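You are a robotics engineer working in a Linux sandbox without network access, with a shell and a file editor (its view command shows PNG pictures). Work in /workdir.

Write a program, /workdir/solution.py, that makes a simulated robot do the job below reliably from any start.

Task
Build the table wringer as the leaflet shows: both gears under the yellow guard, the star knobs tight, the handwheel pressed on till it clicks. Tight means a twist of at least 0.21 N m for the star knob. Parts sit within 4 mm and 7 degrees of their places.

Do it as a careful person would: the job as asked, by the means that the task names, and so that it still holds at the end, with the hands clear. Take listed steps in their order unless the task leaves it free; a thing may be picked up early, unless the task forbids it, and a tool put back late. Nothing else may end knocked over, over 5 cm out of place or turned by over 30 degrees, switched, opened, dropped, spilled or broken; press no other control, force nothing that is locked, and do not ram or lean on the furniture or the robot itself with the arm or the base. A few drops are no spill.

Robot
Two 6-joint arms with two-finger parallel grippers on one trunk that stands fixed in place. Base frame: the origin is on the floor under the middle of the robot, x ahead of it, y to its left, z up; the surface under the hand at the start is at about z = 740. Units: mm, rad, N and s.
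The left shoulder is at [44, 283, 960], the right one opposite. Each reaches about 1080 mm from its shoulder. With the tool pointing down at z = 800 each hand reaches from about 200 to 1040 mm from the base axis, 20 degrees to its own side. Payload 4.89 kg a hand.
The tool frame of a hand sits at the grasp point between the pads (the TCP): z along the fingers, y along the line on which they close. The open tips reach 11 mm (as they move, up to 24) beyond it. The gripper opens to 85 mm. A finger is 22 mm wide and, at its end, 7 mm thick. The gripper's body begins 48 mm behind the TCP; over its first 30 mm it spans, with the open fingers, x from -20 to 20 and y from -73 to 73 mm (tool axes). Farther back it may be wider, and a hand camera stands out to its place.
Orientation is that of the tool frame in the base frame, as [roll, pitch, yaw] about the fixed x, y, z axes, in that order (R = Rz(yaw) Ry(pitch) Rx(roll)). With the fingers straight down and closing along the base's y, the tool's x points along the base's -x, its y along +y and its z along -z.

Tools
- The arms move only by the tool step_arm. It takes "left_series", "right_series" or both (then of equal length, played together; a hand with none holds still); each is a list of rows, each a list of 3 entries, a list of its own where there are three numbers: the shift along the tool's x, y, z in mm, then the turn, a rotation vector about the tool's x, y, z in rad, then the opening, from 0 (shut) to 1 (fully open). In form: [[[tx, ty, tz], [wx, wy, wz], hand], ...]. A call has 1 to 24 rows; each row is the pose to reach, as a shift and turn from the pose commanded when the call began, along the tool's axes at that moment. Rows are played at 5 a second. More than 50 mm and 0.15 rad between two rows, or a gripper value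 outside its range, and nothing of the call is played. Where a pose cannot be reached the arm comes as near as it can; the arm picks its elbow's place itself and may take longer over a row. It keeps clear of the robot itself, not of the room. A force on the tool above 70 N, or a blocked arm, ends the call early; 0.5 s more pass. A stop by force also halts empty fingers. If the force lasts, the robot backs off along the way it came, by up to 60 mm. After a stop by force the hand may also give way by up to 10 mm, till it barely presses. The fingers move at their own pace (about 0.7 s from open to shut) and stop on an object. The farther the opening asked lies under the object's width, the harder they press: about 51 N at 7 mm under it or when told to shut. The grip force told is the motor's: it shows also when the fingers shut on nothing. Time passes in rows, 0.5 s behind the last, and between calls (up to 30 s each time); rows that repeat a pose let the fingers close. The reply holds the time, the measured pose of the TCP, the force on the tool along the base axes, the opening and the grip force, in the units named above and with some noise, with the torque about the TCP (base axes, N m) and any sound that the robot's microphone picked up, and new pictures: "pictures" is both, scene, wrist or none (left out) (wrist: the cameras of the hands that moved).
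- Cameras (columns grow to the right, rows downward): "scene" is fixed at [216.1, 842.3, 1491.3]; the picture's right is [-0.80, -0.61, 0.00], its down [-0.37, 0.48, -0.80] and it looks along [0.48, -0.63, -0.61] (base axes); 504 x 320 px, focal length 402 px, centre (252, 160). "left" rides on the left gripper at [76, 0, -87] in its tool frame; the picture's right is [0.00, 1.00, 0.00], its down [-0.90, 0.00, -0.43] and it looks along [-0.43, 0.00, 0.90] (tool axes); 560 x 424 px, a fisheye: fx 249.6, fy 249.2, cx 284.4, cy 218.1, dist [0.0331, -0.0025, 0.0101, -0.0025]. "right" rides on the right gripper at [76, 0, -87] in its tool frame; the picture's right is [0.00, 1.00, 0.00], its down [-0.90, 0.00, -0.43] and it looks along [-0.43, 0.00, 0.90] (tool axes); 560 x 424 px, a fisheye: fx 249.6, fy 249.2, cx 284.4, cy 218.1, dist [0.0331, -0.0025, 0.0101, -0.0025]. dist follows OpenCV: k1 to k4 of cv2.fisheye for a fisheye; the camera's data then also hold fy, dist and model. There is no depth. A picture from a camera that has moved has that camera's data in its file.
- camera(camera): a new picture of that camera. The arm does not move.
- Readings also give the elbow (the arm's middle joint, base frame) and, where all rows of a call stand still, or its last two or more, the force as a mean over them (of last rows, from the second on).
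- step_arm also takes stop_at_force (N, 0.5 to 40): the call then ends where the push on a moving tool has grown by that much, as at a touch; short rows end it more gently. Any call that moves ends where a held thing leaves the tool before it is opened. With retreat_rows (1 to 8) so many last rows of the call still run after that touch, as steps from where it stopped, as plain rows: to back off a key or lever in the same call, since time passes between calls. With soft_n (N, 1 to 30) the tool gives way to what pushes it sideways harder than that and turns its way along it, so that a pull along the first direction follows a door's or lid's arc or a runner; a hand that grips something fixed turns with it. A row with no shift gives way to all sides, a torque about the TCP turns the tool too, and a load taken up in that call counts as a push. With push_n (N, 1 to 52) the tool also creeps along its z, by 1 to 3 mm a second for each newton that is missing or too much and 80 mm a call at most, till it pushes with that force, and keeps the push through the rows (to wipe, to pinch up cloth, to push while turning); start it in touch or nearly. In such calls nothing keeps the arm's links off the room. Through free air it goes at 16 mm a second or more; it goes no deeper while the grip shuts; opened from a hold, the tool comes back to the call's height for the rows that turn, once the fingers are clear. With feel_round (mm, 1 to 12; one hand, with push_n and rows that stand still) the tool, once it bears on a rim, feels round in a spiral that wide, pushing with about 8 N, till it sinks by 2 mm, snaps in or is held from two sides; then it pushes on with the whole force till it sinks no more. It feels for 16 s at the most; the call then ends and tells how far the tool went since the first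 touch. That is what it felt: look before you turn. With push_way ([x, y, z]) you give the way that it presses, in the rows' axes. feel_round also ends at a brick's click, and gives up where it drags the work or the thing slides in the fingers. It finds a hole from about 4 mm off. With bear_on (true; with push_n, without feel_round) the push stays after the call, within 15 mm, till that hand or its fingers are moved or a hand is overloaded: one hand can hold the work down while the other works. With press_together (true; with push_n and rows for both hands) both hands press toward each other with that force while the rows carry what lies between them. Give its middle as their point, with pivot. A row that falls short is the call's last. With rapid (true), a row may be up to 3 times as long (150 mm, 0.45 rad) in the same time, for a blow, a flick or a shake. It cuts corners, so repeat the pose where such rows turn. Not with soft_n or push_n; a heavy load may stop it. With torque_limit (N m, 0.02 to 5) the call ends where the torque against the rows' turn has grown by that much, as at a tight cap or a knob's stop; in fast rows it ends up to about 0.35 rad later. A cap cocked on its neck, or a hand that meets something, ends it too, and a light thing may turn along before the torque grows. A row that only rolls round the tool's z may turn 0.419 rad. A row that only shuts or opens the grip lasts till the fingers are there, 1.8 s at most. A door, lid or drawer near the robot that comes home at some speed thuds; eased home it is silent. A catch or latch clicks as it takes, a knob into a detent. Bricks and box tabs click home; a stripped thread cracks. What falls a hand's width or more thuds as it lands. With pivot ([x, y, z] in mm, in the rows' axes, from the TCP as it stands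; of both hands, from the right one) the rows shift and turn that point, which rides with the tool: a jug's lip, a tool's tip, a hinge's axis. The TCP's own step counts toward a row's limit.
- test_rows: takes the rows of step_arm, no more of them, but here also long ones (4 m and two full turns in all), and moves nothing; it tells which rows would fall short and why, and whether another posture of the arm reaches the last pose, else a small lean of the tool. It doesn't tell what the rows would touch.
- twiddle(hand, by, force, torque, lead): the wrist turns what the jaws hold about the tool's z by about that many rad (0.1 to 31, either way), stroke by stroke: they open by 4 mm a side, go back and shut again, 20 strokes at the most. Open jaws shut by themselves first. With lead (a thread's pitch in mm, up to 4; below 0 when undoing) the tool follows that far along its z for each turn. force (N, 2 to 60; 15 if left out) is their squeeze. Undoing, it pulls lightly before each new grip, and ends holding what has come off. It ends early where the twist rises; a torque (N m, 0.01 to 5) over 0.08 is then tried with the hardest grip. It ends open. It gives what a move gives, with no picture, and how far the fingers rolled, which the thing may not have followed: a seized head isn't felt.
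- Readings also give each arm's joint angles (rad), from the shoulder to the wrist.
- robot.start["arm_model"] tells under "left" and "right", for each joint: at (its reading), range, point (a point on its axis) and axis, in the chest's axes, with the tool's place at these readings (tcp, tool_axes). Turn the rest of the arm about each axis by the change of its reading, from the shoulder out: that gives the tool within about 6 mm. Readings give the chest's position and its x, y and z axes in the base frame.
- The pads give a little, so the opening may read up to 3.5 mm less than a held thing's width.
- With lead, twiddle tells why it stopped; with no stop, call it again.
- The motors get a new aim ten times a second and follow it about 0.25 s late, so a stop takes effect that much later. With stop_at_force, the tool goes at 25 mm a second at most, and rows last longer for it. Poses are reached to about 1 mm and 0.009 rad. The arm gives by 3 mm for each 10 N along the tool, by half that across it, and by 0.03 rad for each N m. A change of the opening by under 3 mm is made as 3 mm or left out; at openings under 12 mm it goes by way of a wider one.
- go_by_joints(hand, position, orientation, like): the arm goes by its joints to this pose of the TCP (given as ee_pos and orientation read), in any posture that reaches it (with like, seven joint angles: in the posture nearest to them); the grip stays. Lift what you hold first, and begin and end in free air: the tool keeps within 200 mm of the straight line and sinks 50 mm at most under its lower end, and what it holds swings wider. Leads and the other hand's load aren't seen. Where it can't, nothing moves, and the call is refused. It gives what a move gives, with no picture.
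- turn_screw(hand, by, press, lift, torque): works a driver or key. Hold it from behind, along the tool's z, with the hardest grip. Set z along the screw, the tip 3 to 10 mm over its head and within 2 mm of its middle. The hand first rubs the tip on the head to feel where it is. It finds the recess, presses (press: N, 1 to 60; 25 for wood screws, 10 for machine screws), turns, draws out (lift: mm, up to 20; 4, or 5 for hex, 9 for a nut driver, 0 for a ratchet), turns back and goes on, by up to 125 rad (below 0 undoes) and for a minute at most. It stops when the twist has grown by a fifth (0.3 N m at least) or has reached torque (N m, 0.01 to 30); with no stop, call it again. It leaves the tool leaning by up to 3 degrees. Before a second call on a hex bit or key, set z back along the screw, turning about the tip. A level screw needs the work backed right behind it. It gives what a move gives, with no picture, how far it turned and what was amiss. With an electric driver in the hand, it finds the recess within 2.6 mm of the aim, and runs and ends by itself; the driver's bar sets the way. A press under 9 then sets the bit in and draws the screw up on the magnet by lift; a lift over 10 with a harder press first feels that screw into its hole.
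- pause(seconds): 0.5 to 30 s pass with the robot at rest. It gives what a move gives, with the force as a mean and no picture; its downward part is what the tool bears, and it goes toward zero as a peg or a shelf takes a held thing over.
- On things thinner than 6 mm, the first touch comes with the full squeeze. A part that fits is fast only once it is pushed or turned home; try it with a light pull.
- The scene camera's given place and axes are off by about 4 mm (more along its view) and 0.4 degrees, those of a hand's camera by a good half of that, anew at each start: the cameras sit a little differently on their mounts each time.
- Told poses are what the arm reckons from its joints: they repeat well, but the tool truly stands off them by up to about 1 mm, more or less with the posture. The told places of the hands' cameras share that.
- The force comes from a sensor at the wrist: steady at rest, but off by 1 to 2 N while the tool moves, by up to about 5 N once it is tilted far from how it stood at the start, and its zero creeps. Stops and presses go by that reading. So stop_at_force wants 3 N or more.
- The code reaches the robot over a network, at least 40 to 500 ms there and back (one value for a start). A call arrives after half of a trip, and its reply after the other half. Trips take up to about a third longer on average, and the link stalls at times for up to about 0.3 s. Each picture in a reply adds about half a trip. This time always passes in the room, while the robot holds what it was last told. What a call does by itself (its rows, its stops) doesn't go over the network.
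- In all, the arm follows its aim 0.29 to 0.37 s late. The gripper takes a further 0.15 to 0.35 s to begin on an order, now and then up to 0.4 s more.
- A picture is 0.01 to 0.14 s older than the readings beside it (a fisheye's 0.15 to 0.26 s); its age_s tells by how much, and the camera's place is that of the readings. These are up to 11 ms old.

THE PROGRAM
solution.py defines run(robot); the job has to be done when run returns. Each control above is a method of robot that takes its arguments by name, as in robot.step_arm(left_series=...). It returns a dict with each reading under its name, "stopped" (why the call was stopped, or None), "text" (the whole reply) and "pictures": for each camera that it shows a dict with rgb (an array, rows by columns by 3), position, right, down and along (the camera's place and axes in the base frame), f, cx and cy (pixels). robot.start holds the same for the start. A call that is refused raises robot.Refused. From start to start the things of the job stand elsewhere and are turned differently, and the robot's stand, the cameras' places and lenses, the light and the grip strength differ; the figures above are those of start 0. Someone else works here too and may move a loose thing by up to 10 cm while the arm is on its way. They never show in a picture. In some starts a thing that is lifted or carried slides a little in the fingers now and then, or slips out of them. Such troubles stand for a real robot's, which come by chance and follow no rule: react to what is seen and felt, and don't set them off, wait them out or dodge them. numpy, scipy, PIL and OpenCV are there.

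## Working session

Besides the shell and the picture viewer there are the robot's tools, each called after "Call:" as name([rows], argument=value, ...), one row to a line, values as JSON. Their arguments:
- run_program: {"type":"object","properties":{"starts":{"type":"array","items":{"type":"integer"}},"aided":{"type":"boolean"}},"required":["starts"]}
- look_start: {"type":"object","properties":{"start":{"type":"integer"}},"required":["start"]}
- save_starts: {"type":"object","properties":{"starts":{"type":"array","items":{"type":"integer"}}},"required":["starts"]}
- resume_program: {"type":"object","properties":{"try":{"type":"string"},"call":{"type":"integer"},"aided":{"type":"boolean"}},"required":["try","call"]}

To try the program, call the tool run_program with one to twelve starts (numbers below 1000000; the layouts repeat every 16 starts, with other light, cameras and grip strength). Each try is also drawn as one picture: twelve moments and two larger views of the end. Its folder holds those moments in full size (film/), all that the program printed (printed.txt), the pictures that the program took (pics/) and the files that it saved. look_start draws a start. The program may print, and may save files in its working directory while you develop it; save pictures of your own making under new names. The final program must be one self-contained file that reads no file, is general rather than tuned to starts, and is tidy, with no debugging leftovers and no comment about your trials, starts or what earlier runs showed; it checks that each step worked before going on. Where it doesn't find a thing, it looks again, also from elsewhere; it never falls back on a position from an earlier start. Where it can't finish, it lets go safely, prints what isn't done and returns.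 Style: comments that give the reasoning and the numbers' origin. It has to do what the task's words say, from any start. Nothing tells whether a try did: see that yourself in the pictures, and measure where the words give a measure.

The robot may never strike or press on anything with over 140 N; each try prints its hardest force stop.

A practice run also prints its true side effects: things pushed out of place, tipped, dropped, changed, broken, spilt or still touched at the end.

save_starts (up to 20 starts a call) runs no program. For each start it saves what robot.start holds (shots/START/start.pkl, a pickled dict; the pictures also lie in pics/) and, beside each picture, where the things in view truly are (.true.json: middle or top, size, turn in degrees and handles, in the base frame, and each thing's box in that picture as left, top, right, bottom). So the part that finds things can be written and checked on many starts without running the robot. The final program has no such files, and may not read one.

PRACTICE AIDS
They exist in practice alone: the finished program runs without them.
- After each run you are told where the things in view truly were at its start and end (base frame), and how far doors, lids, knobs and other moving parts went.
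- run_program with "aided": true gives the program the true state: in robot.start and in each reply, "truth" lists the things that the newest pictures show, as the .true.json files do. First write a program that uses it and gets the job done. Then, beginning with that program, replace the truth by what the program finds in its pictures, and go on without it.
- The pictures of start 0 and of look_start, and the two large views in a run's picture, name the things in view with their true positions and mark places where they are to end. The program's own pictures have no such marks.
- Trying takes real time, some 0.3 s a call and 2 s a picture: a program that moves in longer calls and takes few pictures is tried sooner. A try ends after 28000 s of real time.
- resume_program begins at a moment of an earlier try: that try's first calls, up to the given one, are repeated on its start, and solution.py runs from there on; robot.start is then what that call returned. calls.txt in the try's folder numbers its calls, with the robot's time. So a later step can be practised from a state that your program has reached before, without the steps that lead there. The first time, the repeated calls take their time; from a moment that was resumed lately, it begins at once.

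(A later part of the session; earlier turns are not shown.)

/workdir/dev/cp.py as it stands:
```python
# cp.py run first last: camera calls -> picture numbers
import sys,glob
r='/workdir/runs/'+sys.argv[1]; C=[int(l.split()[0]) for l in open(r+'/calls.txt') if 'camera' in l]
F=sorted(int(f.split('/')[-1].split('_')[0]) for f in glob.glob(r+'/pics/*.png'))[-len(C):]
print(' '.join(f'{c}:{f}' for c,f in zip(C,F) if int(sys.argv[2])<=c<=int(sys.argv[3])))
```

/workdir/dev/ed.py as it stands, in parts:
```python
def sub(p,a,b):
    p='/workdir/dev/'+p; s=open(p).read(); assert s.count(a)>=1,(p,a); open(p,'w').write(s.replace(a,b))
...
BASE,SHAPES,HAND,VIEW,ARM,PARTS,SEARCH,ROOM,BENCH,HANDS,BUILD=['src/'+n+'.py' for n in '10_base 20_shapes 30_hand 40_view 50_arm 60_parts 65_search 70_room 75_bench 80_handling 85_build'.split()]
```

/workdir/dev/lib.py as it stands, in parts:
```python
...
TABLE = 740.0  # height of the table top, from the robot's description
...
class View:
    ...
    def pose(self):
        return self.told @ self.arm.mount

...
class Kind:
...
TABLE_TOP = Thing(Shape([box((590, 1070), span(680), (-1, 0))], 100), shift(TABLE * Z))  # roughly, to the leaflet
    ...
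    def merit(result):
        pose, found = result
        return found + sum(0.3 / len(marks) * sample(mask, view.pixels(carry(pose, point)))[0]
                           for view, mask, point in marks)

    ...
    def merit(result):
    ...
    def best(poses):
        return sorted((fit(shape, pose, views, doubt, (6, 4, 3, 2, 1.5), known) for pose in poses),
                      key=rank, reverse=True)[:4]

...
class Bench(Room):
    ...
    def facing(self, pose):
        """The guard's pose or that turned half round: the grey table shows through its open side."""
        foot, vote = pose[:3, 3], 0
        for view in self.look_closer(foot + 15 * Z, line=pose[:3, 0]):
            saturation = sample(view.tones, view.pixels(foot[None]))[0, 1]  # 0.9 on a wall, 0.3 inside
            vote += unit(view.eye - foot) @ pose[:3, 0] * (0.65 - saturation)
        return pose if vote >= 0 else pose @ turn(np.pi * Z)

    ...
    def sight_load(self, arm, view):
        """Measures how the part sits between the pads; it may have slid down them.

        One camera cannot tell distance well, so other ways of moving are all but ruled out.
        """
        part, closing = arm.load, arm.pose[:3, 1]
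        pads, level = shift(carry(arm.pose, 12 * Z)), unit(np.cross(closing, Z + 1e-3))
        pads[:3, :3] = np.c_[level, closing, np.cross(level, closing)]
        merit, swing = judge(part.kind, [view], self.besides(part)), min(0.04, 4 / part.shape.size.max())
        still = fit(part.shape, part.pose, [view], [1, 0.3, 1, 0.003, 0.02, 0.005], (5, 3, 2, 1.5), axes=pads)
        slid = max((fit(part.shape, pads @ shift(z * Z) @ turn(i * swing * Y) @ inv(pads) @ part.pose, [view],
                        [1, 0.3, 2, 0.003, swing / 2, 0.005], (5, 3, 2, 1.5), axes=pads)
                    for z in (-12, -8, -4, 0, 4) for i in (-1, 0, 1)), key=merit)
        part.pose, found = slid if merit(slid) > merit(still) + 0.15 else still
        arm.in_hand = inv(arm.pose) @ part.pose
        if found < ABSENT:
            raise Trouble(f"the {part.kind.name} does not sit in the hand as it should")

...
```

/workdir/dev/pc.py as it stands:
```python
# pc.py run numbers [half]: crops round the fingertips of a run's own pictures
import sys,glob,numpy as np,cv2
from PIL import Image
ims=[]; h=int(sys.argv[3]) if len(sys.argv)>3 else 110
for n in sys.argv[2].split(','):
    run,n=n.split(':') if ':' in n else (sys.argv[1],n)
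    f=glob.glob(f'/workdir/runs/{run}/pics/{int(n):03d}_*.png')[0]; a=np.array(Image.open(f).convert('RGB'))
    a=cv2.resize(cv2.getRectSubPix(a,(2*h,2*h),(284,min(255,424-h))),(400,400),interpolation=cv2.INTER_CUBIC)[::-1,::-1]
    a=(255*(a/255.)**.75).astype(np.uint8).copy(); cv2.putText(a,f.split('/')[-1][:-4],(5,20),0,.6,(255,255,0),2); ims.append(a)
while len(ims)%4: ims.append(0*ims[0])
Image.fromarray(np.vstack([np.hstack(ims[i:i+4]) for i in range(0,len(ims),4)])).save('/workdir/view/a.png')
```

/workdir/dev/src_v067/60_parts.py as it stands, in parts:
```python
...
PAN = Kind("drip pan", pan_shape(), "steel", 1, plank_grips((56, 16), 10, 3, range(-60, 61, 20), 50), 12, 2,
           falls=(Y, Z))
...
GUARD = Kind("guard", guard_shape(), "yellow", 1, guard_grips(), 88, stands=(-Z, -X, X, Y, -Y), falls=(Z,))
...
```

View /workdir/view/a.png

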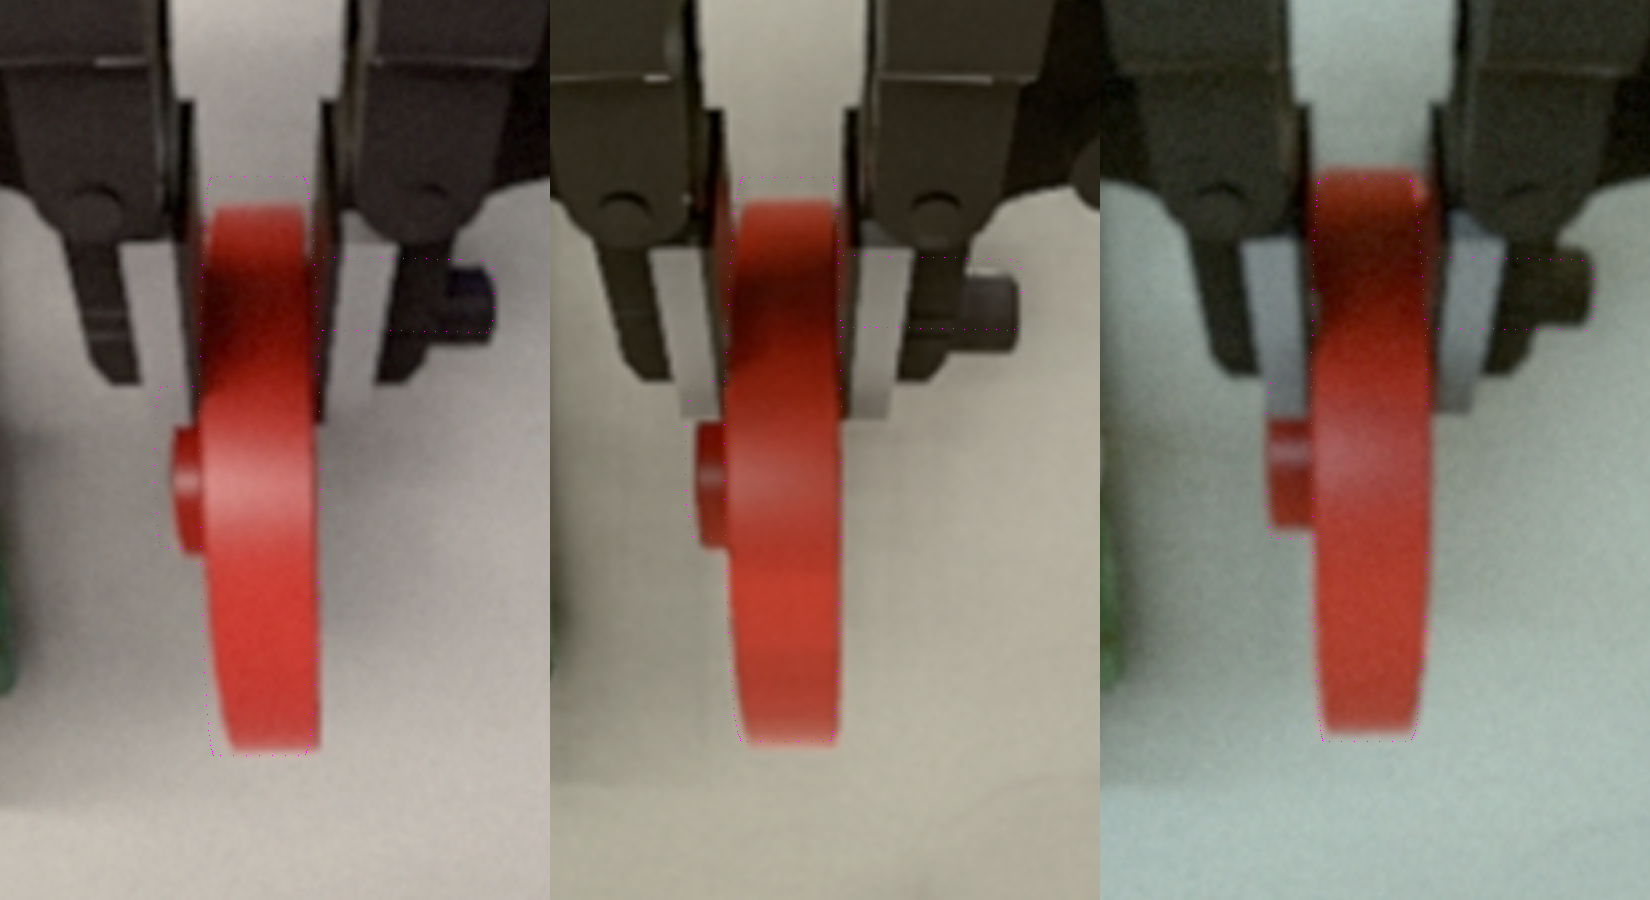

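```bash
cd /workdir/dev; python pc.py 059_start135 338,347,356,359,375,406,412,419 150; python cp.py 059_start135 280 370;  sed -n 295,365p ../runs/059_start135/calls.txt | awk '{printf "%s:%s:%s  ",$1,$2,substr($4,1,3)}'
```

```text
280:323 286:329 288:331 290:334 294:338 302:347 310:356 313:359 319:365 322:368 328:375 340:387 342:389 345:393 347:395 349:397 352:400 354:402 357:406 363:412 370:419
295:757.9:ste  296:760.1:ste  297:762.6:ste  298:764.2:ste  299:770.0:ste  300:775.1:ste  301:777.7:ste  302:778.2:cam  303:780.2:ste  304:781.6:ste  305:784.0:ste  306:790.5:ste  307:792.2:ste  308:810.0:ste  309:811.8:ste  310:812.3:cam  311:814.4:ste  312:815.7:ste  313:816.2:cam  314:818.4:ste  315:819.8:ste  316:822.6:ste  317:840.3:ste  318:842.2:ste  319:842.7:cam  320:844.7:ste  321:846.0:ste  322:846.5:cam  323:848.7:ste  324:850.0:ste  325:852.9:ste  326:870.6:ste  327:872.5:ste  328:873.0:cam  329:875.1:ste  330:881.7:ste  331:886.8:ste  332:889.4:ste  333:891.6:ste  334:893.6:ste  335:895.3:ste  336:897.4:ste  337:902.5:ste  338:904.0:ste  339:907.6:ste  340:908.2:cam  341:911.4:ste  342:912.0:cam  343:916.5:ste  344:920.3:ste  345:920.7:cam  346:923.9:ste  347:924.5:cam  348:933.2:ste  349:933.7:cam  350:938.8:ste  351:943.1:ste  352:943.6:cam  353:946.9:ste  354:947.4:cam  355:964.6:ste  356:969.5:ste  357:970.0:cam  358:971.8:ste  359:974.0:ste  360:976.6:ste  361:978.1:ste  362:982.4:ste  363:982.8:cam  364:985.0:ste  365:986.4:ste  
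```

View /workdir/view/a.png

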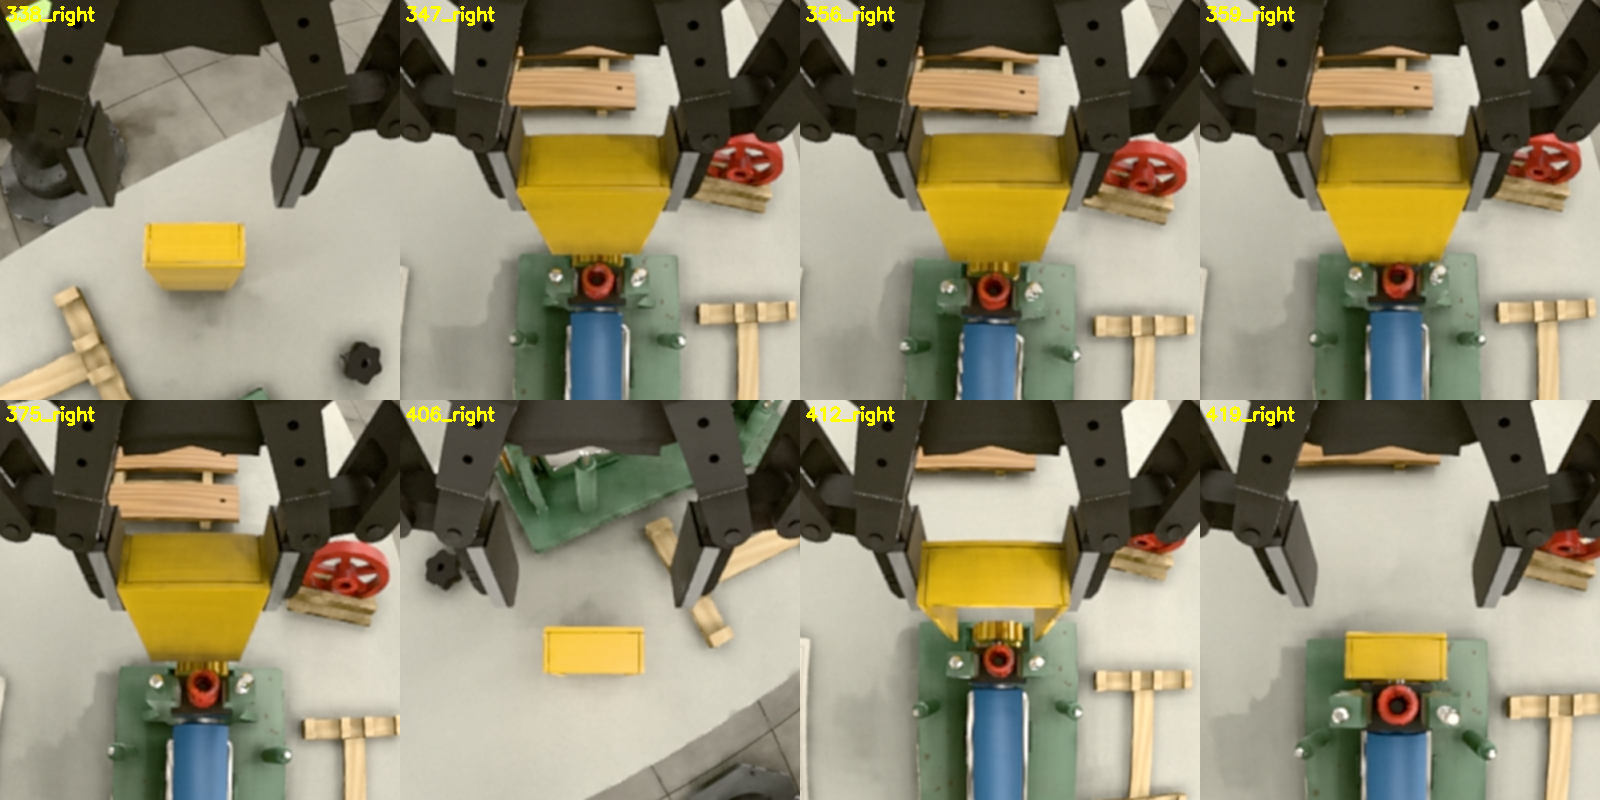

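```bash
cd /workdir/dev; cat ../runs/059_start135/printed.txt | head -24; grep -n "twins\|GUARD" src/*.py; sed -n 215,325p src/65_search.py; sed -n 118,213p src/75_bench.py; grep -A8 "^def guard_shape" src/20_shapes.py
```

```text
Done: finding the parts
Done: placing the frame
Done: bronze block
Done: bronze block
Done: drip pan
Done: cream roller
Done: blue roller
Trouble: the fingers missed the black block
Done: black block
Done: black block
Done: spring
Done: spring
Trouble: the guard slipped out of the hand
Trouble: the guard does not go in
Done: guard
Done: top bar
Done: star knob
Done: star knob
Done: far feed board
Done: near feed board
Trouble: the handwheel does not go in
Trouble: the handwheel slipped out of the hand
Trouble: the handwheel slipped out of the hand
Done: handwheel
src/60_parts.py:172:        self.twins = [about((self.body.min(0) + self.body.max(0)) / 2, turn(np.pi * axis))
src/60_parts.py:216:GUARD = Kind("guard", guard_shape(), "yellow", 1, guard_grips(), 88, stands=(-Z, -X, X, Y, -Y), falls=(Z,))
src/60_parts.py:221:KNOB.twins = [twin @ turn(i * 15 * DEG * Z) for twin in KNOB.twins[:2] for i in range(4)]
src/60_parts.py:227:WHEEL.twins = [turn(np.pi * side * Z) @ turn(i * 20 * DEG * X) for side in (0, 1) for i in range(18)]
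src/65_search.py:247:    return max(pose, pose @ PAN.twins[1], key=vote)
src/65_search.py:287:    likeliest = best(guesses)[:max(2, 16 // len(kind.twins))]
src/65_search.py:288:    results, level = best(pose @ twin for pose, _ in likeliest for twin in kind.twins), []
src/65_search.py:300:        pose = pose @ kind.twins[1]
src/75_bench.py:11:SEARCH_ORDER = (BLUE, CREAM, BOARD, WHEEL, BAR, GUARD, SPRING, BRONZE, BLACK, KNOB, PAN)
src/75_bench.py:82:                    return self.facing(pose) if kind is GUARD else pose
src/85_build.py:13:         + [Step(GUARD, shift(-141, 0, 38), 105),
src/85_build.py:66:                 for step in STEPS + KNOB_STEPS if step.kind in (PAN, BLUE, GUARD, BAR, KNOB)]
    # Many poses are tried at random; the best are shaken about, ever more gently, in an ever sharper field.
    random = np.random.default_rng(0)
    turns = Rotation.from_euler("xyz", random.uniform(-1, 1, (60000, 3)) * [np.pi, 0.9, np.pi]).as_matrix()
    middles = np.r_[place[:2], TABLE + 85] + random.uniform(-1, 1, (60000, 3)) * [120, 120, 80]
    for blur, count in (2.5, 3000), (2, 1000), (1.5, 500), (1, 300), (0.5, 200):
        soft = ndimage.gaussian_filter(field, (blur, blur, blur, 0, 0))
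        scores = support(soft, turns, middles)
        best = scores.argsort()[-count:]
        turns, middles, scores = turns[best], middles[best], scores[best]
        for _ in range(30):
            turned = turns @ Rotation.from_rotvec(random.normal(0, blur, (count, 3)) * [0.12, 0.025, 0.025]).as_matrix()
            moved = middles + np.einsum("nij,nj->ni", turns, random.normal(0, blur, (count, 3)) * [4, 2, 2])
            tried = support(soft, turned, moved)
            better = tried > scores
            turns[better], middles[better], scores[better] = turned[better], moved[better], tried[better]
    poses = []
    for i in np.argsort(-scores):  # the best that differ
        pose = shift(middles[i] - turns[i] @ shape.middle)
        pose[:3, :3] = turns[i]
        if all(norm(carry(pose, shape.middle) - carry(other, shape.middle)) > 5
               or np.abs(pose.T @ other).diagonal()[:3].min() < 0.99 for other in poses):
            poses.append(pose)
    return poses[:16]


def open_side(pose, views, known):
    """The pan's pose or that turned over: only its open side shows the edges of its floor."""
    def vote(pose):
        screens = [Thing(PAN.shape, pose), *known]
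        seen = sum(len(visible_edges(PAN_FLOOR, pose, view, screens)) for view in views)
        return seen * (fit(PAN_FLOOR, pose, views, [0.5] * 3 + [0.005] * 3, (3, 2), screens)[1] - 0.3)

    return max(pose, pose @ PAN.twins[1], key=vote)


def floors(point, known):
    """Heights of the table and of the tops of known things under a point."""
    tops = [TABLE]
    for thing in known:
        for prism in thing.shape.solids:
            top = carry(thing.pose, prism.corners)[:, 2].max()
            if top < point[2] and thing.gaps(np.array([[*point[:2], top, 0]]))[0] < 1:
                tops.append(top)
    return {TABLE, max(tops)}


def clearance(shape, pose, known):
    """The gap between a shape and what is nearest to it; below 0 as far as it reaches into that."""
    points = carry(pose, shape.points)
    gaps = [points[:, 2].min() - TABLE]
    for thing in known:
        local = carry(inv(thing.pose), points)
        gaps += [(local @ prism.normals.T - prism.offsets).max(1).min() for prism in thing.shape.solids]
    return min(gaps)


def free_fit(kind, guesses, views, known):
    """Fits a part that may lie anyhow; gives the best pose and its merit."""
    shape, judged = kind.shape, judge(kind, views, known)
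    doubt = [4] * 3 + [8 / shape.size.max()] * 3

    def merit(result):  # nothing floats, and nothing lies in something else
        return judged(result) - max(0, abs(clearance(shape, result[0], known)) - 2.5) / 25

    def rank(result):  # of two poses that fit as well, the one that explains more edges is right
        edges = sum(len(visible_edges(shape, result[0], view, known)) for view in views)
        return merit(result) + 0.15 * np.log1p(edges * result[1])

    def best(poses):
        return sorted((fit(shape, pose, views, doubt, (6, 4, 3, 2, 1.5), known) for pose in poses),
                      key=rank, reverse=True)[:4]

    likeliest = best(guesses)[:max(2, 16 // len(kind.twins))]
    results, level = best(pose @ twin for pose, _ in likeliest for twin in kind.twins), []
    for (pose, _), lie in itertools.product(results, kind.lies):  # most likely it rests on one of its sides
        middle, up = carry(pose, shape.middle), max((lie @ kind.copies)[:, 2, :3] @ pose[:3, :3].T, key=Z.dot)
        if up[2] > 0.65:
            pose = about(middle, tilt(up, Z)) @ pose
            level += [fit(shape, shift((floor - shape.underside(pose)) * Z) @ pose, views, FLAT,
                          (5, 3, 2, 1.5), known) for floor in floors(middle, known)]
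    flat = max(level, key=rank, default=results[0])
    pose, found = flat if rank(flat) > rank(results[0]) - 0.1 else results[0]
    if kind is PAN:
        pose = open_side(pose, views, known)
    elif kind in (BAR, BOARD) and pose[2, 2] < 0:  # their two faces are alike
        pose = pose @ kind.twins[1]
    return pose, merit((pose, found))


def first_guesses(kind, place, views, known):
    """Poses to try for a part that may lie anyhow near a place."""
    guesses = along_edges(kind.shape, place, views, known) if kind.long else []
    for lump in lumps(kind, views, known, [place])[:2] if kind is not PAN else []:
        if norm(lump.mean(0) - place) < 100 + kind.shape.size.max() / 2:
            guesses += attitudes(kind, lump, views, known)
    return guesses
    def survey(self):
        """Finds the frame, all parts and, under them, their stands."""
        self.things = []
        views = self.overview(LOOKOUTS[0])
        self.frame = Part(FRAME, self.find(FRAME, views))
        self.things.append(self.frame)
        for arm in self.right, self.left:
            views += self.calibrate(arm)
        for kind in SEARCH_ORDER:
            for _ in range(kind.count):
                self.things.append(Part(kind, self.find(kind, views)))
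            if kind is CREAM:
                self.rest = stand(ROLLER_REST, self.things[-2:])
                self.things.append(self.rest)
            elif kind in (BOARD, WHEEL):
                self.things.append(stand(BOARD_REST if kind is BOARD else WHEEL_REST, self.loose(kind)))
        places = np.vstack([thing.balls[:, :2] for thing in self.things])
        self.area = places.min(0), np.minimum(places.max(0), [1060, np.inf])  # the leaflet stands behind

    def seek(self, part, views):
        """Finds a part again that fell or was moved: it may lie anyhow and on anything."""
        kind, known = part.kind, [thing for thing in self.things if not thing.hints]
        hinted = [carry(hint, kind.shape.middle) for hint in part.hints]
        inspected, best = [], (None, 0)

        def misses(place):
            return sum(norm(place - point) < 40 for point in part.missed_at)

        def sightings(count):
            if kind is PAN:  # it has no colour of its own, but neither does it roll away
                return hinted + [poses[0][:3, 3] for poses in patches(kind, views, known)]
            # Beyond the known part of the table, the floor and the leaflet have such colours too.
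            return sorted((lump.mean(0) for lump in lumps(kind, views, known, hinted)),
                          key=lambda place: misses(place) + 1.5 * (box_distance(place[:2], *self.area) > 40))[:count]

        def places():
            for hint, place in zip(part.hints, hinted):
                if best_fit(kind, [hint], views, known)[1] >= SURE:
                    yield place
            yield from sightings(2) + hinted
            views.extend(self.overview(LOOKOUTS[1]))
            yield from sightings(6)

        for place in places():
            if any(norm(place - point) < 40 for point in inspected):
                continue
            inspected.append(place)
            close = self.look_closer(place, 3 + misses(place))
            views += close
            near = [thing for thing in known if norm(thing.middle - place) < 400]
            guesses = [hint for hint, point in zip(part.hints, hinted) if norm(point - place) < 60]
            guesses += first_guesses(kind, place, close, near) if close else []
            if guesses and len(close) > 1:
                best = max(best, free_fit(kind, guesses, close, near), key=lambda result: result[1])
            if best[1] >= SURE:
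                break
        if best[1] < LIKELY:
            part.missed_at += inspected
            raise Trouble(f"the {kind.name} was not found again")
        part.pose, part.hints, part.missed_at = best[0], [], []

    def recheck(self):
        """Looks over the table again, and seeks whatever may no longer be where it was."""
        views = self.overview(LOOKOUTS[0])
        pose, found = best_fit(FRAME, [self.frame.pose], views, self.besides(self.frame))
        if found < PRESENT:
            self.things.remove(self.frame)
            try:
                pose = self.find(FRAME, views)
            finally:
                self.things.append(self.frame)
        self.place_frame(pose)
        self.sight_rest(views)
        lost = [part for part in self.loose() if part.hints]
        for part in self.loose():
            if not part.hints and best_fit(part.kind, [part.pose], views, self.besides(part))[1] < LIKELY:
                part.hints = [part.pose]
                lost.insert(0, part)  # it is probably only hidden, and could be taken for another
        for part in lost:
            try:
                self.seek(part, views)
            except Trouble as trouble:  # the next steps may not need it yet
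                print("Trouble:", trouble)

    def sight_rest(self, views):
        """The rollers' rest is light, and the boards need it later; a falling part can shove it."""
        known = [thing for thing in self.besides(self.rest) if not thing.hints]
        pose, found = best_fit(REST, [self.rest.pose], views, known)
        if found < SURE:
            pose, found = max([(pose, found)] + [best_fit(REST, guesses, views, known)
                                                 for guesses in patches(REST, views, known)
                                                 if norm(guesses[0][:3, 3] - pose[:3, 3]) < 120],
                              key=lambda result: result[1])
        if found >= LIKELY:
            self.rest.pose = pose

def guard_shape():
    """Open below and toward +x."""
    return Shape([box((-12, -10), span(26), (0, 87)), box(span(12), span(26), (87, 89))]
                 + [box((-10, 12), span(1, s * 25), (0, 87)) for s in BOTH])


def pan_shape():
    return Shape([box(span(95), span(28), (0, 1.5))]
                 + [box(span(95), span(0.75, s * 27.25), (1.5, 16)) for s in BOTH]
```

```bash
cd /workdir/dev; sed -n 40,101p src/75_bench.py; ls ../runs/059_start135/pics | grep png | awk -F_ '$1>295 && $1<340' | tr '\n' ' '; python pc.py 059_start135 323,329,331,334,397,400,402,395 110; grep -h "SOUGHT guard" ../runs/*/trace.txt | sort -u | head -40
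```

```text
            if arm.strain(pose) < np.inf and self.route(arm, pose) is not None:
                self.travel(arm, pose)
                views.append(arm.look())
        return views

    def overview(self, places):
        return [view for arm in self.arms for view in self.views_from(
            arm, [shift(x, -arm.sense * y, TABLE + 290) @ DOWN for x, y in places])]

    def look_closer(self, point, count=2, line=0 * X):
        """Pictures of a point from nearby and from different sides; if may be, along a line."""
        sight = unit([-0.26, 0, 0.97])  # in the tool frame: near the picture's middle, clear of the fingers
        options, spots = [], point + 8 * np.array([0 * X, X, -X, Y, -Y])
        for arm, far, lean, side in itertools.product(
                self.arms, (200, 250, 300, 360), (-15, 0, 20, 40), (-90, -60, -30, 0, 30, 60, 90)):
            pose = (shift(point) @ turn(side * DEG * Z) @ turn(-lean * DEG * Y) @ DOWN
                    @ shift(-CAMERA_AT - far * sight))
            eye, cost = carry(pose, CAMERA_AT), arm.strain(pose) + far / 100 + abs(side) / 200
            # Parts not yet found may stand anywhere; but for the frame none is over 100 mm high.
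            if (cost < np.inf and pose[2, 3] > TABLE + 135
                    and self.gaps(arm, arm.joints(pose)[None], FULL_OPENING, alone=True)[0] > ROOMY):
                hidden = np.any([thing.shape.hides(carry(inv(thing.pose), spots), carry(inv(thing.pose), eye))
                                 for thing in [TABLE_TOP, *self.things]], 0).mean()
                options.append((cost + 4 * hidden - 5 * abs(unit(eye - point) @ line), arm, pose, eye))
        views = []
        for _, arm, pose, eye in sorted(options, key=lambda option: option[0]):
            if len(views) < count and all(unit(eye - point) @ unit(view.eye - point) < np.cos(32 * DEG)
                                          for view in views):
                views += self.views_from(arm, [pose])
        return views

    def find(self, kind, views):
        """The pose of one more part of a kind.  Further pictures that it takes are added to `views`."""
        inspected, lookouts = [], [LOOKOUTS[1]]
        for _ in range(8):
            fits = [best_fit(kind, guesses, views, self.things)
                    for guesses in patches(kind, views, self.things)]
            doubtful = []
            for pose, found in sorted(fits, key=lambda result: -result[1]):
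                middle = carry(pose, kind.shape.middle)
                seen_close = any(norm(middle - point) < 40 for point in inspected)
                if found >= (LIKELY if seen_close and not doubtful else SURE):
                    return self.facing(pose) if kind is GUARD else pose
                if found >= PRESENT and not seen_close:
                    doubtful.append(middle)
            if doubtful:
                inspected.append(doubtful[0])
                views += self.look_closer(doubtful[0])
            elif lookouts:
                views += self.overview(lookouts.pop())
            else:
                break
        raise Trouble(f"no {kind.name} was found")

    def facing(self, pose):
        """The guard's pose or that turned half round: the grey table shows through its open side."""
        foot, vote = pose[:3, 3], 0
        for view in self.look_closer(foot + 15 * Z, line=pose[:3, 0]):
            saturation = sample(view.tones, view.pixels(foot[None]))[0, 1]  # 0.9 on a wall, 0.3 inside
            vote += unit(view.eye - foot) @ pose[:3, 0] * (0.65 - saturation)
        return pose if vote >= 0 else pose @ turn(np.pi * Z)

297_left.png 299_left.png 302_right.png 304_right.png 308_left.png 310_left.png 313_right.png 317_left.png 323_left.png 329_left.png 331_left.png 334_left.png 338_right.png  SOUGHT guard mid [685.6 192.6 784.5] up [ 0. -0.  1.] tilt 0 | err [-0.4  0.6  0.5] tilt 0
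 SOUGHT guard mid [711.9 143.7 752. ] up [1. 0. 0.] tilt 90 | err [-0.1  0.7 -0. ] tilt 90
 SOUGHT guard mid [737.3 271.8 784.5] up [0. 0. 1.] tilt 0 | err [ 0.3 -0.2  0.5] tilt 0
 SOUGHT guard mid [791.7 204.7 784.5] up [ 0. -0.  1.] tilt 0 | err [ 0.7 -0.3  0.5] tilt 0
 SOUGHT guard mid [795.1 262.9 784.5] up [ 0. -0.  1.] tilt 0 | err [ 0.1 -0.1  0.5] tilt 0
 SOUGHT guard mid [829.5 263.2 761. ] up [-0.97 -0.04  0.23] tilt 76 | err [ 0.5  0.2 -1. ] tilt 103
 SOUGHT guard mid [976.9 252.2 752. ] up [1. 0. 0.] tilt 90 | err [ 0.9  0.2 -0. ] tilt 90
 SOUGHT guard mid [981.7 353.1 766. ] up [ 0. -1.  0.] tilt 90 | err [-0.3  0.1 -0. ] tilt 90
 SOUGHT guard mid [982.4 353.7 766. ] up [ 0. -1. -0.] tilt 90 | err [-0.6 -0.3 -0. ] tilt 90
```

View /workdir/view/a.png

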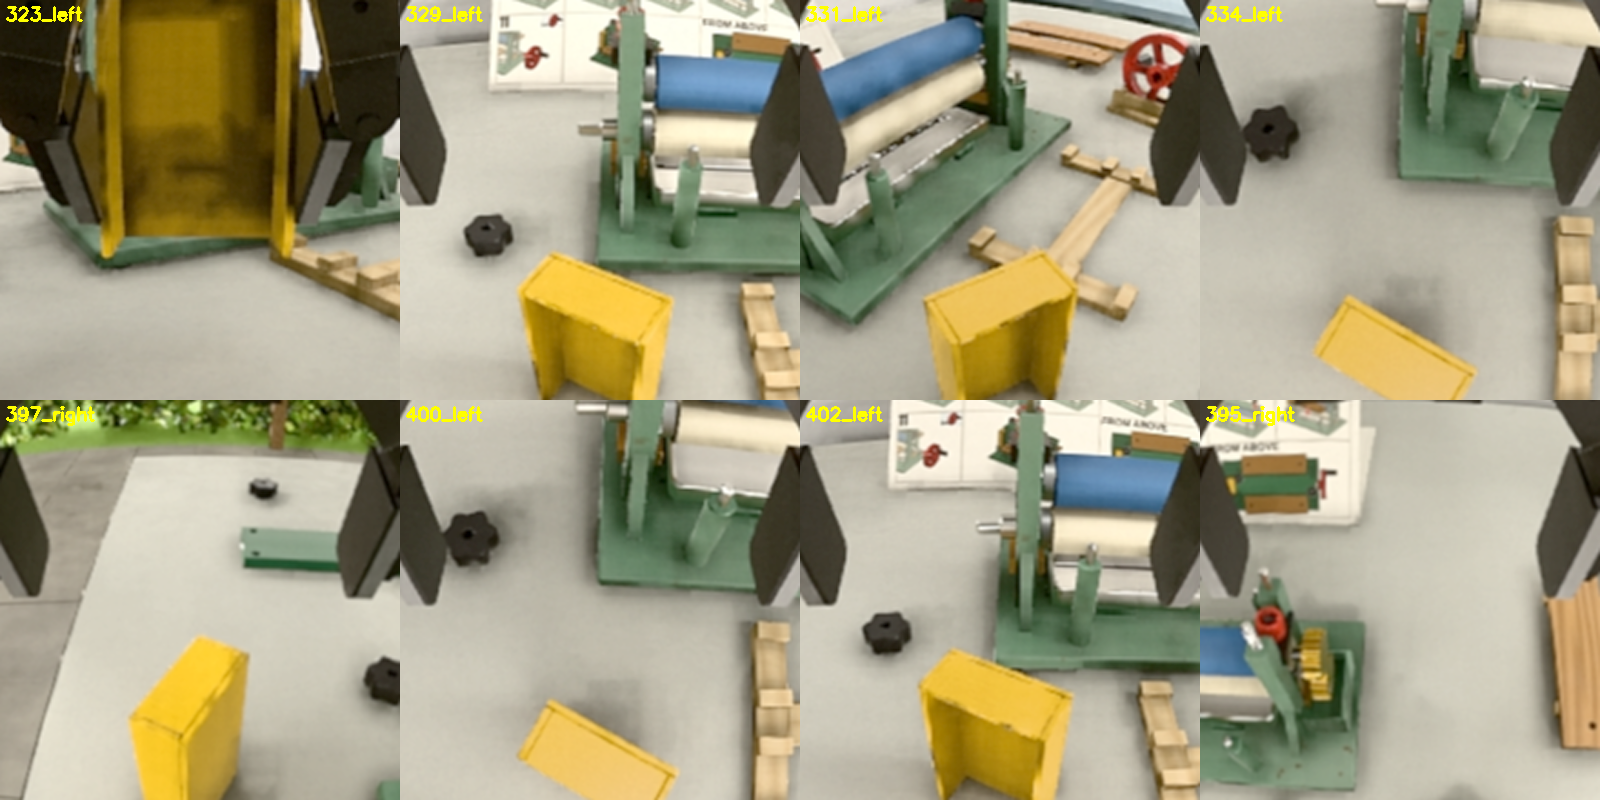

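```bash
cd /workdir/dev; cat > e.py <<'E'
from ed import *
sub(BENCH,'''        part.pose, part.hints, part.missed_at = best[0], [], []
''','''        part.pose = best[0]
        if kind is GUARD and part.pose[2, 2] > 0.99 and part.pose[2, 3] < TABLE + 3:  # upright on the table
            part.pose = self.facing(part.pose)
        part.hints, part.missed_at = [], []
''')
sub(BENCH,'''                                 for thing in [TABLE_TOP, *self.things]], 0).mean()''','''                                 for thing in [TABLE_TOP, *self.things] if not thing.hints], 0).mean()''')
sub(BENCH,'''        part.pose, found = slid if merit(slid) > merit(still) + 0.15 else still
''','''        margin = 0.15 if part.kind is PAN else 0.06  # fits differ by some 0.03 by chance; mirrored edges, by more
        part.pose, found = slid if merit(slid) > merit(still) + margin else still
''')
E
python e.py; ./build.sh dbg.py; grep -n "hints" src/60_parts.py src/70_room.py; grep -n "TABLE_TOP =" src/*.py; python cp.py 067_start148 385 450; sed -n 395,450p ../runs/067_start148/calls.txt | awk '{printf "%s:%s:%s  ",$1,$2,substr($4,1,3)}'; echo; python cp.py 067_start150 85 160;  sed -n 85,160p ../runs/067_start150/calls.txt | awk '{printf "%s:%s:%s  ",$1,$2,substr($4,1,3)}'
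```

```text
2846 ../solution.py
src/60_parts.py:13:    hints = ()  # poses at which to look first, while it is not sure where it is
src/65_search.py:6:TABLE_TOP = Thing(Shape([box((590, 1070), span(680), (-1, 0))], 100), shift(TABLE * Z))  # roughly, to the leaflet
393:440 395:442 398:445 400:448 402:450 404:452 406:454 408:456 414:463 422:471 423:472 428:477 429:478 432:481 433:482 435:484 436:485 442:491 443:492 447:497
395:857.1:cam  396:861.0:ste  397:863.4:ste  398:863.6:cam  399:866.4:ste  400:866.5:cam  401:870.9:ste  402:871.0:cam  403:873.1:ste  404:873.2:cam  405:876.3:ste  406:876.5:cam  407:901.7:ste  408:901.8:cam  409:903.1:ste  410:904.9:ste  411:907.1:ste  412:908.2:ste  413:917.0:ste  414:917.2:cam  415:919.5:ste  416:921.2:ste  417:922.5:ste  418:924.1:ste  419:929.3:ste  420:930.6:ste  421:933.8:ste  422:934.0:cam  423:934.1:cam  424:935.7:ste  425:936.9:ste  426:938.0:ste  427:942.1:ste  428:942.3:cam  429:942.5:cam  430:945.8:ste  431:949.0:ste  432:949.1:cam  433:949.3:cam  434:952.3:ste  435:952.4:cam  436:952.6:cam  437:954.4:ste  438:955.6:ste  439:957.1:ste  440:958.7:ste  441:960.0:ste  442:960.2:cam  443:960.4:cam  444:964.2:ste  445:968.4:ste  446:973.5:ste  447:973.6:cam  448:974.9:ste  449:976.7:ste  450:978.9:ste  
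86:108 88:110 98:122 100:124 103:127 105:130 108:133 110:135 112:138 115:142 121:148 123:151 126:154 128:156 131:160 133:162 135:164 137:167 143:173 152:183 154:185 160:192
85:204.3:ste  86:204.5:cam  87:209.8:ste  88:210.0:cam  89:211.5:ste  90:213.4:ste  91:215.5:ste  92:217.0:ste  93:218.7:pau  94:220.4:ste  95:222.0:ste  96:224.9:ste  97:228.4:ste  98:228.6:cam  99:231.6:ste  100:231.8:cam  101:235.9:ste  102:238.5:ste  103:238.7:cam  104:241.5:ste  105:241.8:cam  106:247.9:ste  107:251.0:ste  108:251.2:cam  109:253.4:ste  110:253.6:cam  111:257.4:ste  112:257.7:cam  113:273.0:ste  114:274.3:ste  115:274.5:cam  116:276.0:ste  117:277.9:ste  118:279.6:ste  119:282.7:ste  120:286.1:ste  121:286.3:cam  122:289.1:ste  123:289.3:cam  124:292.6:ste  125:296.1:ste  126:296.3:cam  127:299.1:ste  128:299.3:cam  129:306.5:ste  130:309.5:ste  131:309.7:cam  132:312.8:ste  133:313.0:cam  134:316.9:ste  135:317.1:cam  136:334.0:ste  137:334.2:cam  138:335.6:ste  139:337.5:ste  140:339.8:ste  141:341.3:ste  142:349.2:ste  143:349.4:cam  144:352.1:ste  145:353.1:ste  146:356.8:ste  147:357.9:ste  148:359.0:ste  149:363.3:ste  150:365.6:ste  151:367.3:ste  152:367.5:cam  153:369.4:ste  154:369.6:cam  155:371.0:ste  156:372.9:ste  157:375.0:ste  158:376.3:ste  159:378.8:ste  160:379.1:cam  
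```

```bash
cd /workdir/dev; python cp.py 067_start148 370 393; sed -n 372,395p ../runs/067_start148/calls.txt | awk '{printf "%s:%s:%s  ",$1,$2,substr($4,1,3)}'; N=$(python cp.py 067_start148 370 392 | tr ' ' '\n' | tail -2 | cut -d: -f2 | paste -sd,); python pc.py 067_start148 $N,456,463,067_start150:135,067_start150:142,067_start150:167,067_start150:173 190; grep -A16 "def lower" src/80_handling.py
```

```text
376:422 382:429 393:440
372:794.7:ste  373:796.3:ste  374:803.4:ste  375:806.7:ste  376:806.9:cam  377:808.2:ste  378:809.9:ste  379:812.3:ste  380:813.4:ste  381:823.0:ste  382:823.1:cam  383:825.4:ste  384:826.8:ste  385:828.1:ste  386:841.3:ste  387:843.2:ste  388:844.6:ste  389:846.0:ste  390:847.5:ste  391:850.7:ste  392:854.0:ste  393:854.1:cam  394:856.9:ste  395:857.1:cam      def lower(self, arm, goal):
        tool = goal @ inv(arm.in_hand)
        if arm.line(shift(12 * Z) @ tool, stop_at_force=10):
            arm.line(shift(-4 * Z) @ tool, 5, stop_at_force=5)

    def preparations(self, parts, goals, prices, way):
        """Moves (or None) after which some grip may take a part to a goal; the most direct first."""
        kind, stands = parts[0].kind, parts[0].kind.stands
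        if stands:
            moves = [self.stopover(part, stands[0], goals, prices, way, kind.fitting) for part in parts]
            yield min(filter(None, moves), key=lambda move: move.cost, default=None)
        for part in parts:
            if part.shape.size.max() > 80:  # large enough for two hands
                yield self.meeting(part, goals, prices, way)
            if stands and part.pose[2, :3] @ stands[0][2, :3] < 0.95:  # a grip turns it by a quarter at most
                spots, spot_prices = self.free_spots(part, stands[0])
                for lie in stands[1:]:
```

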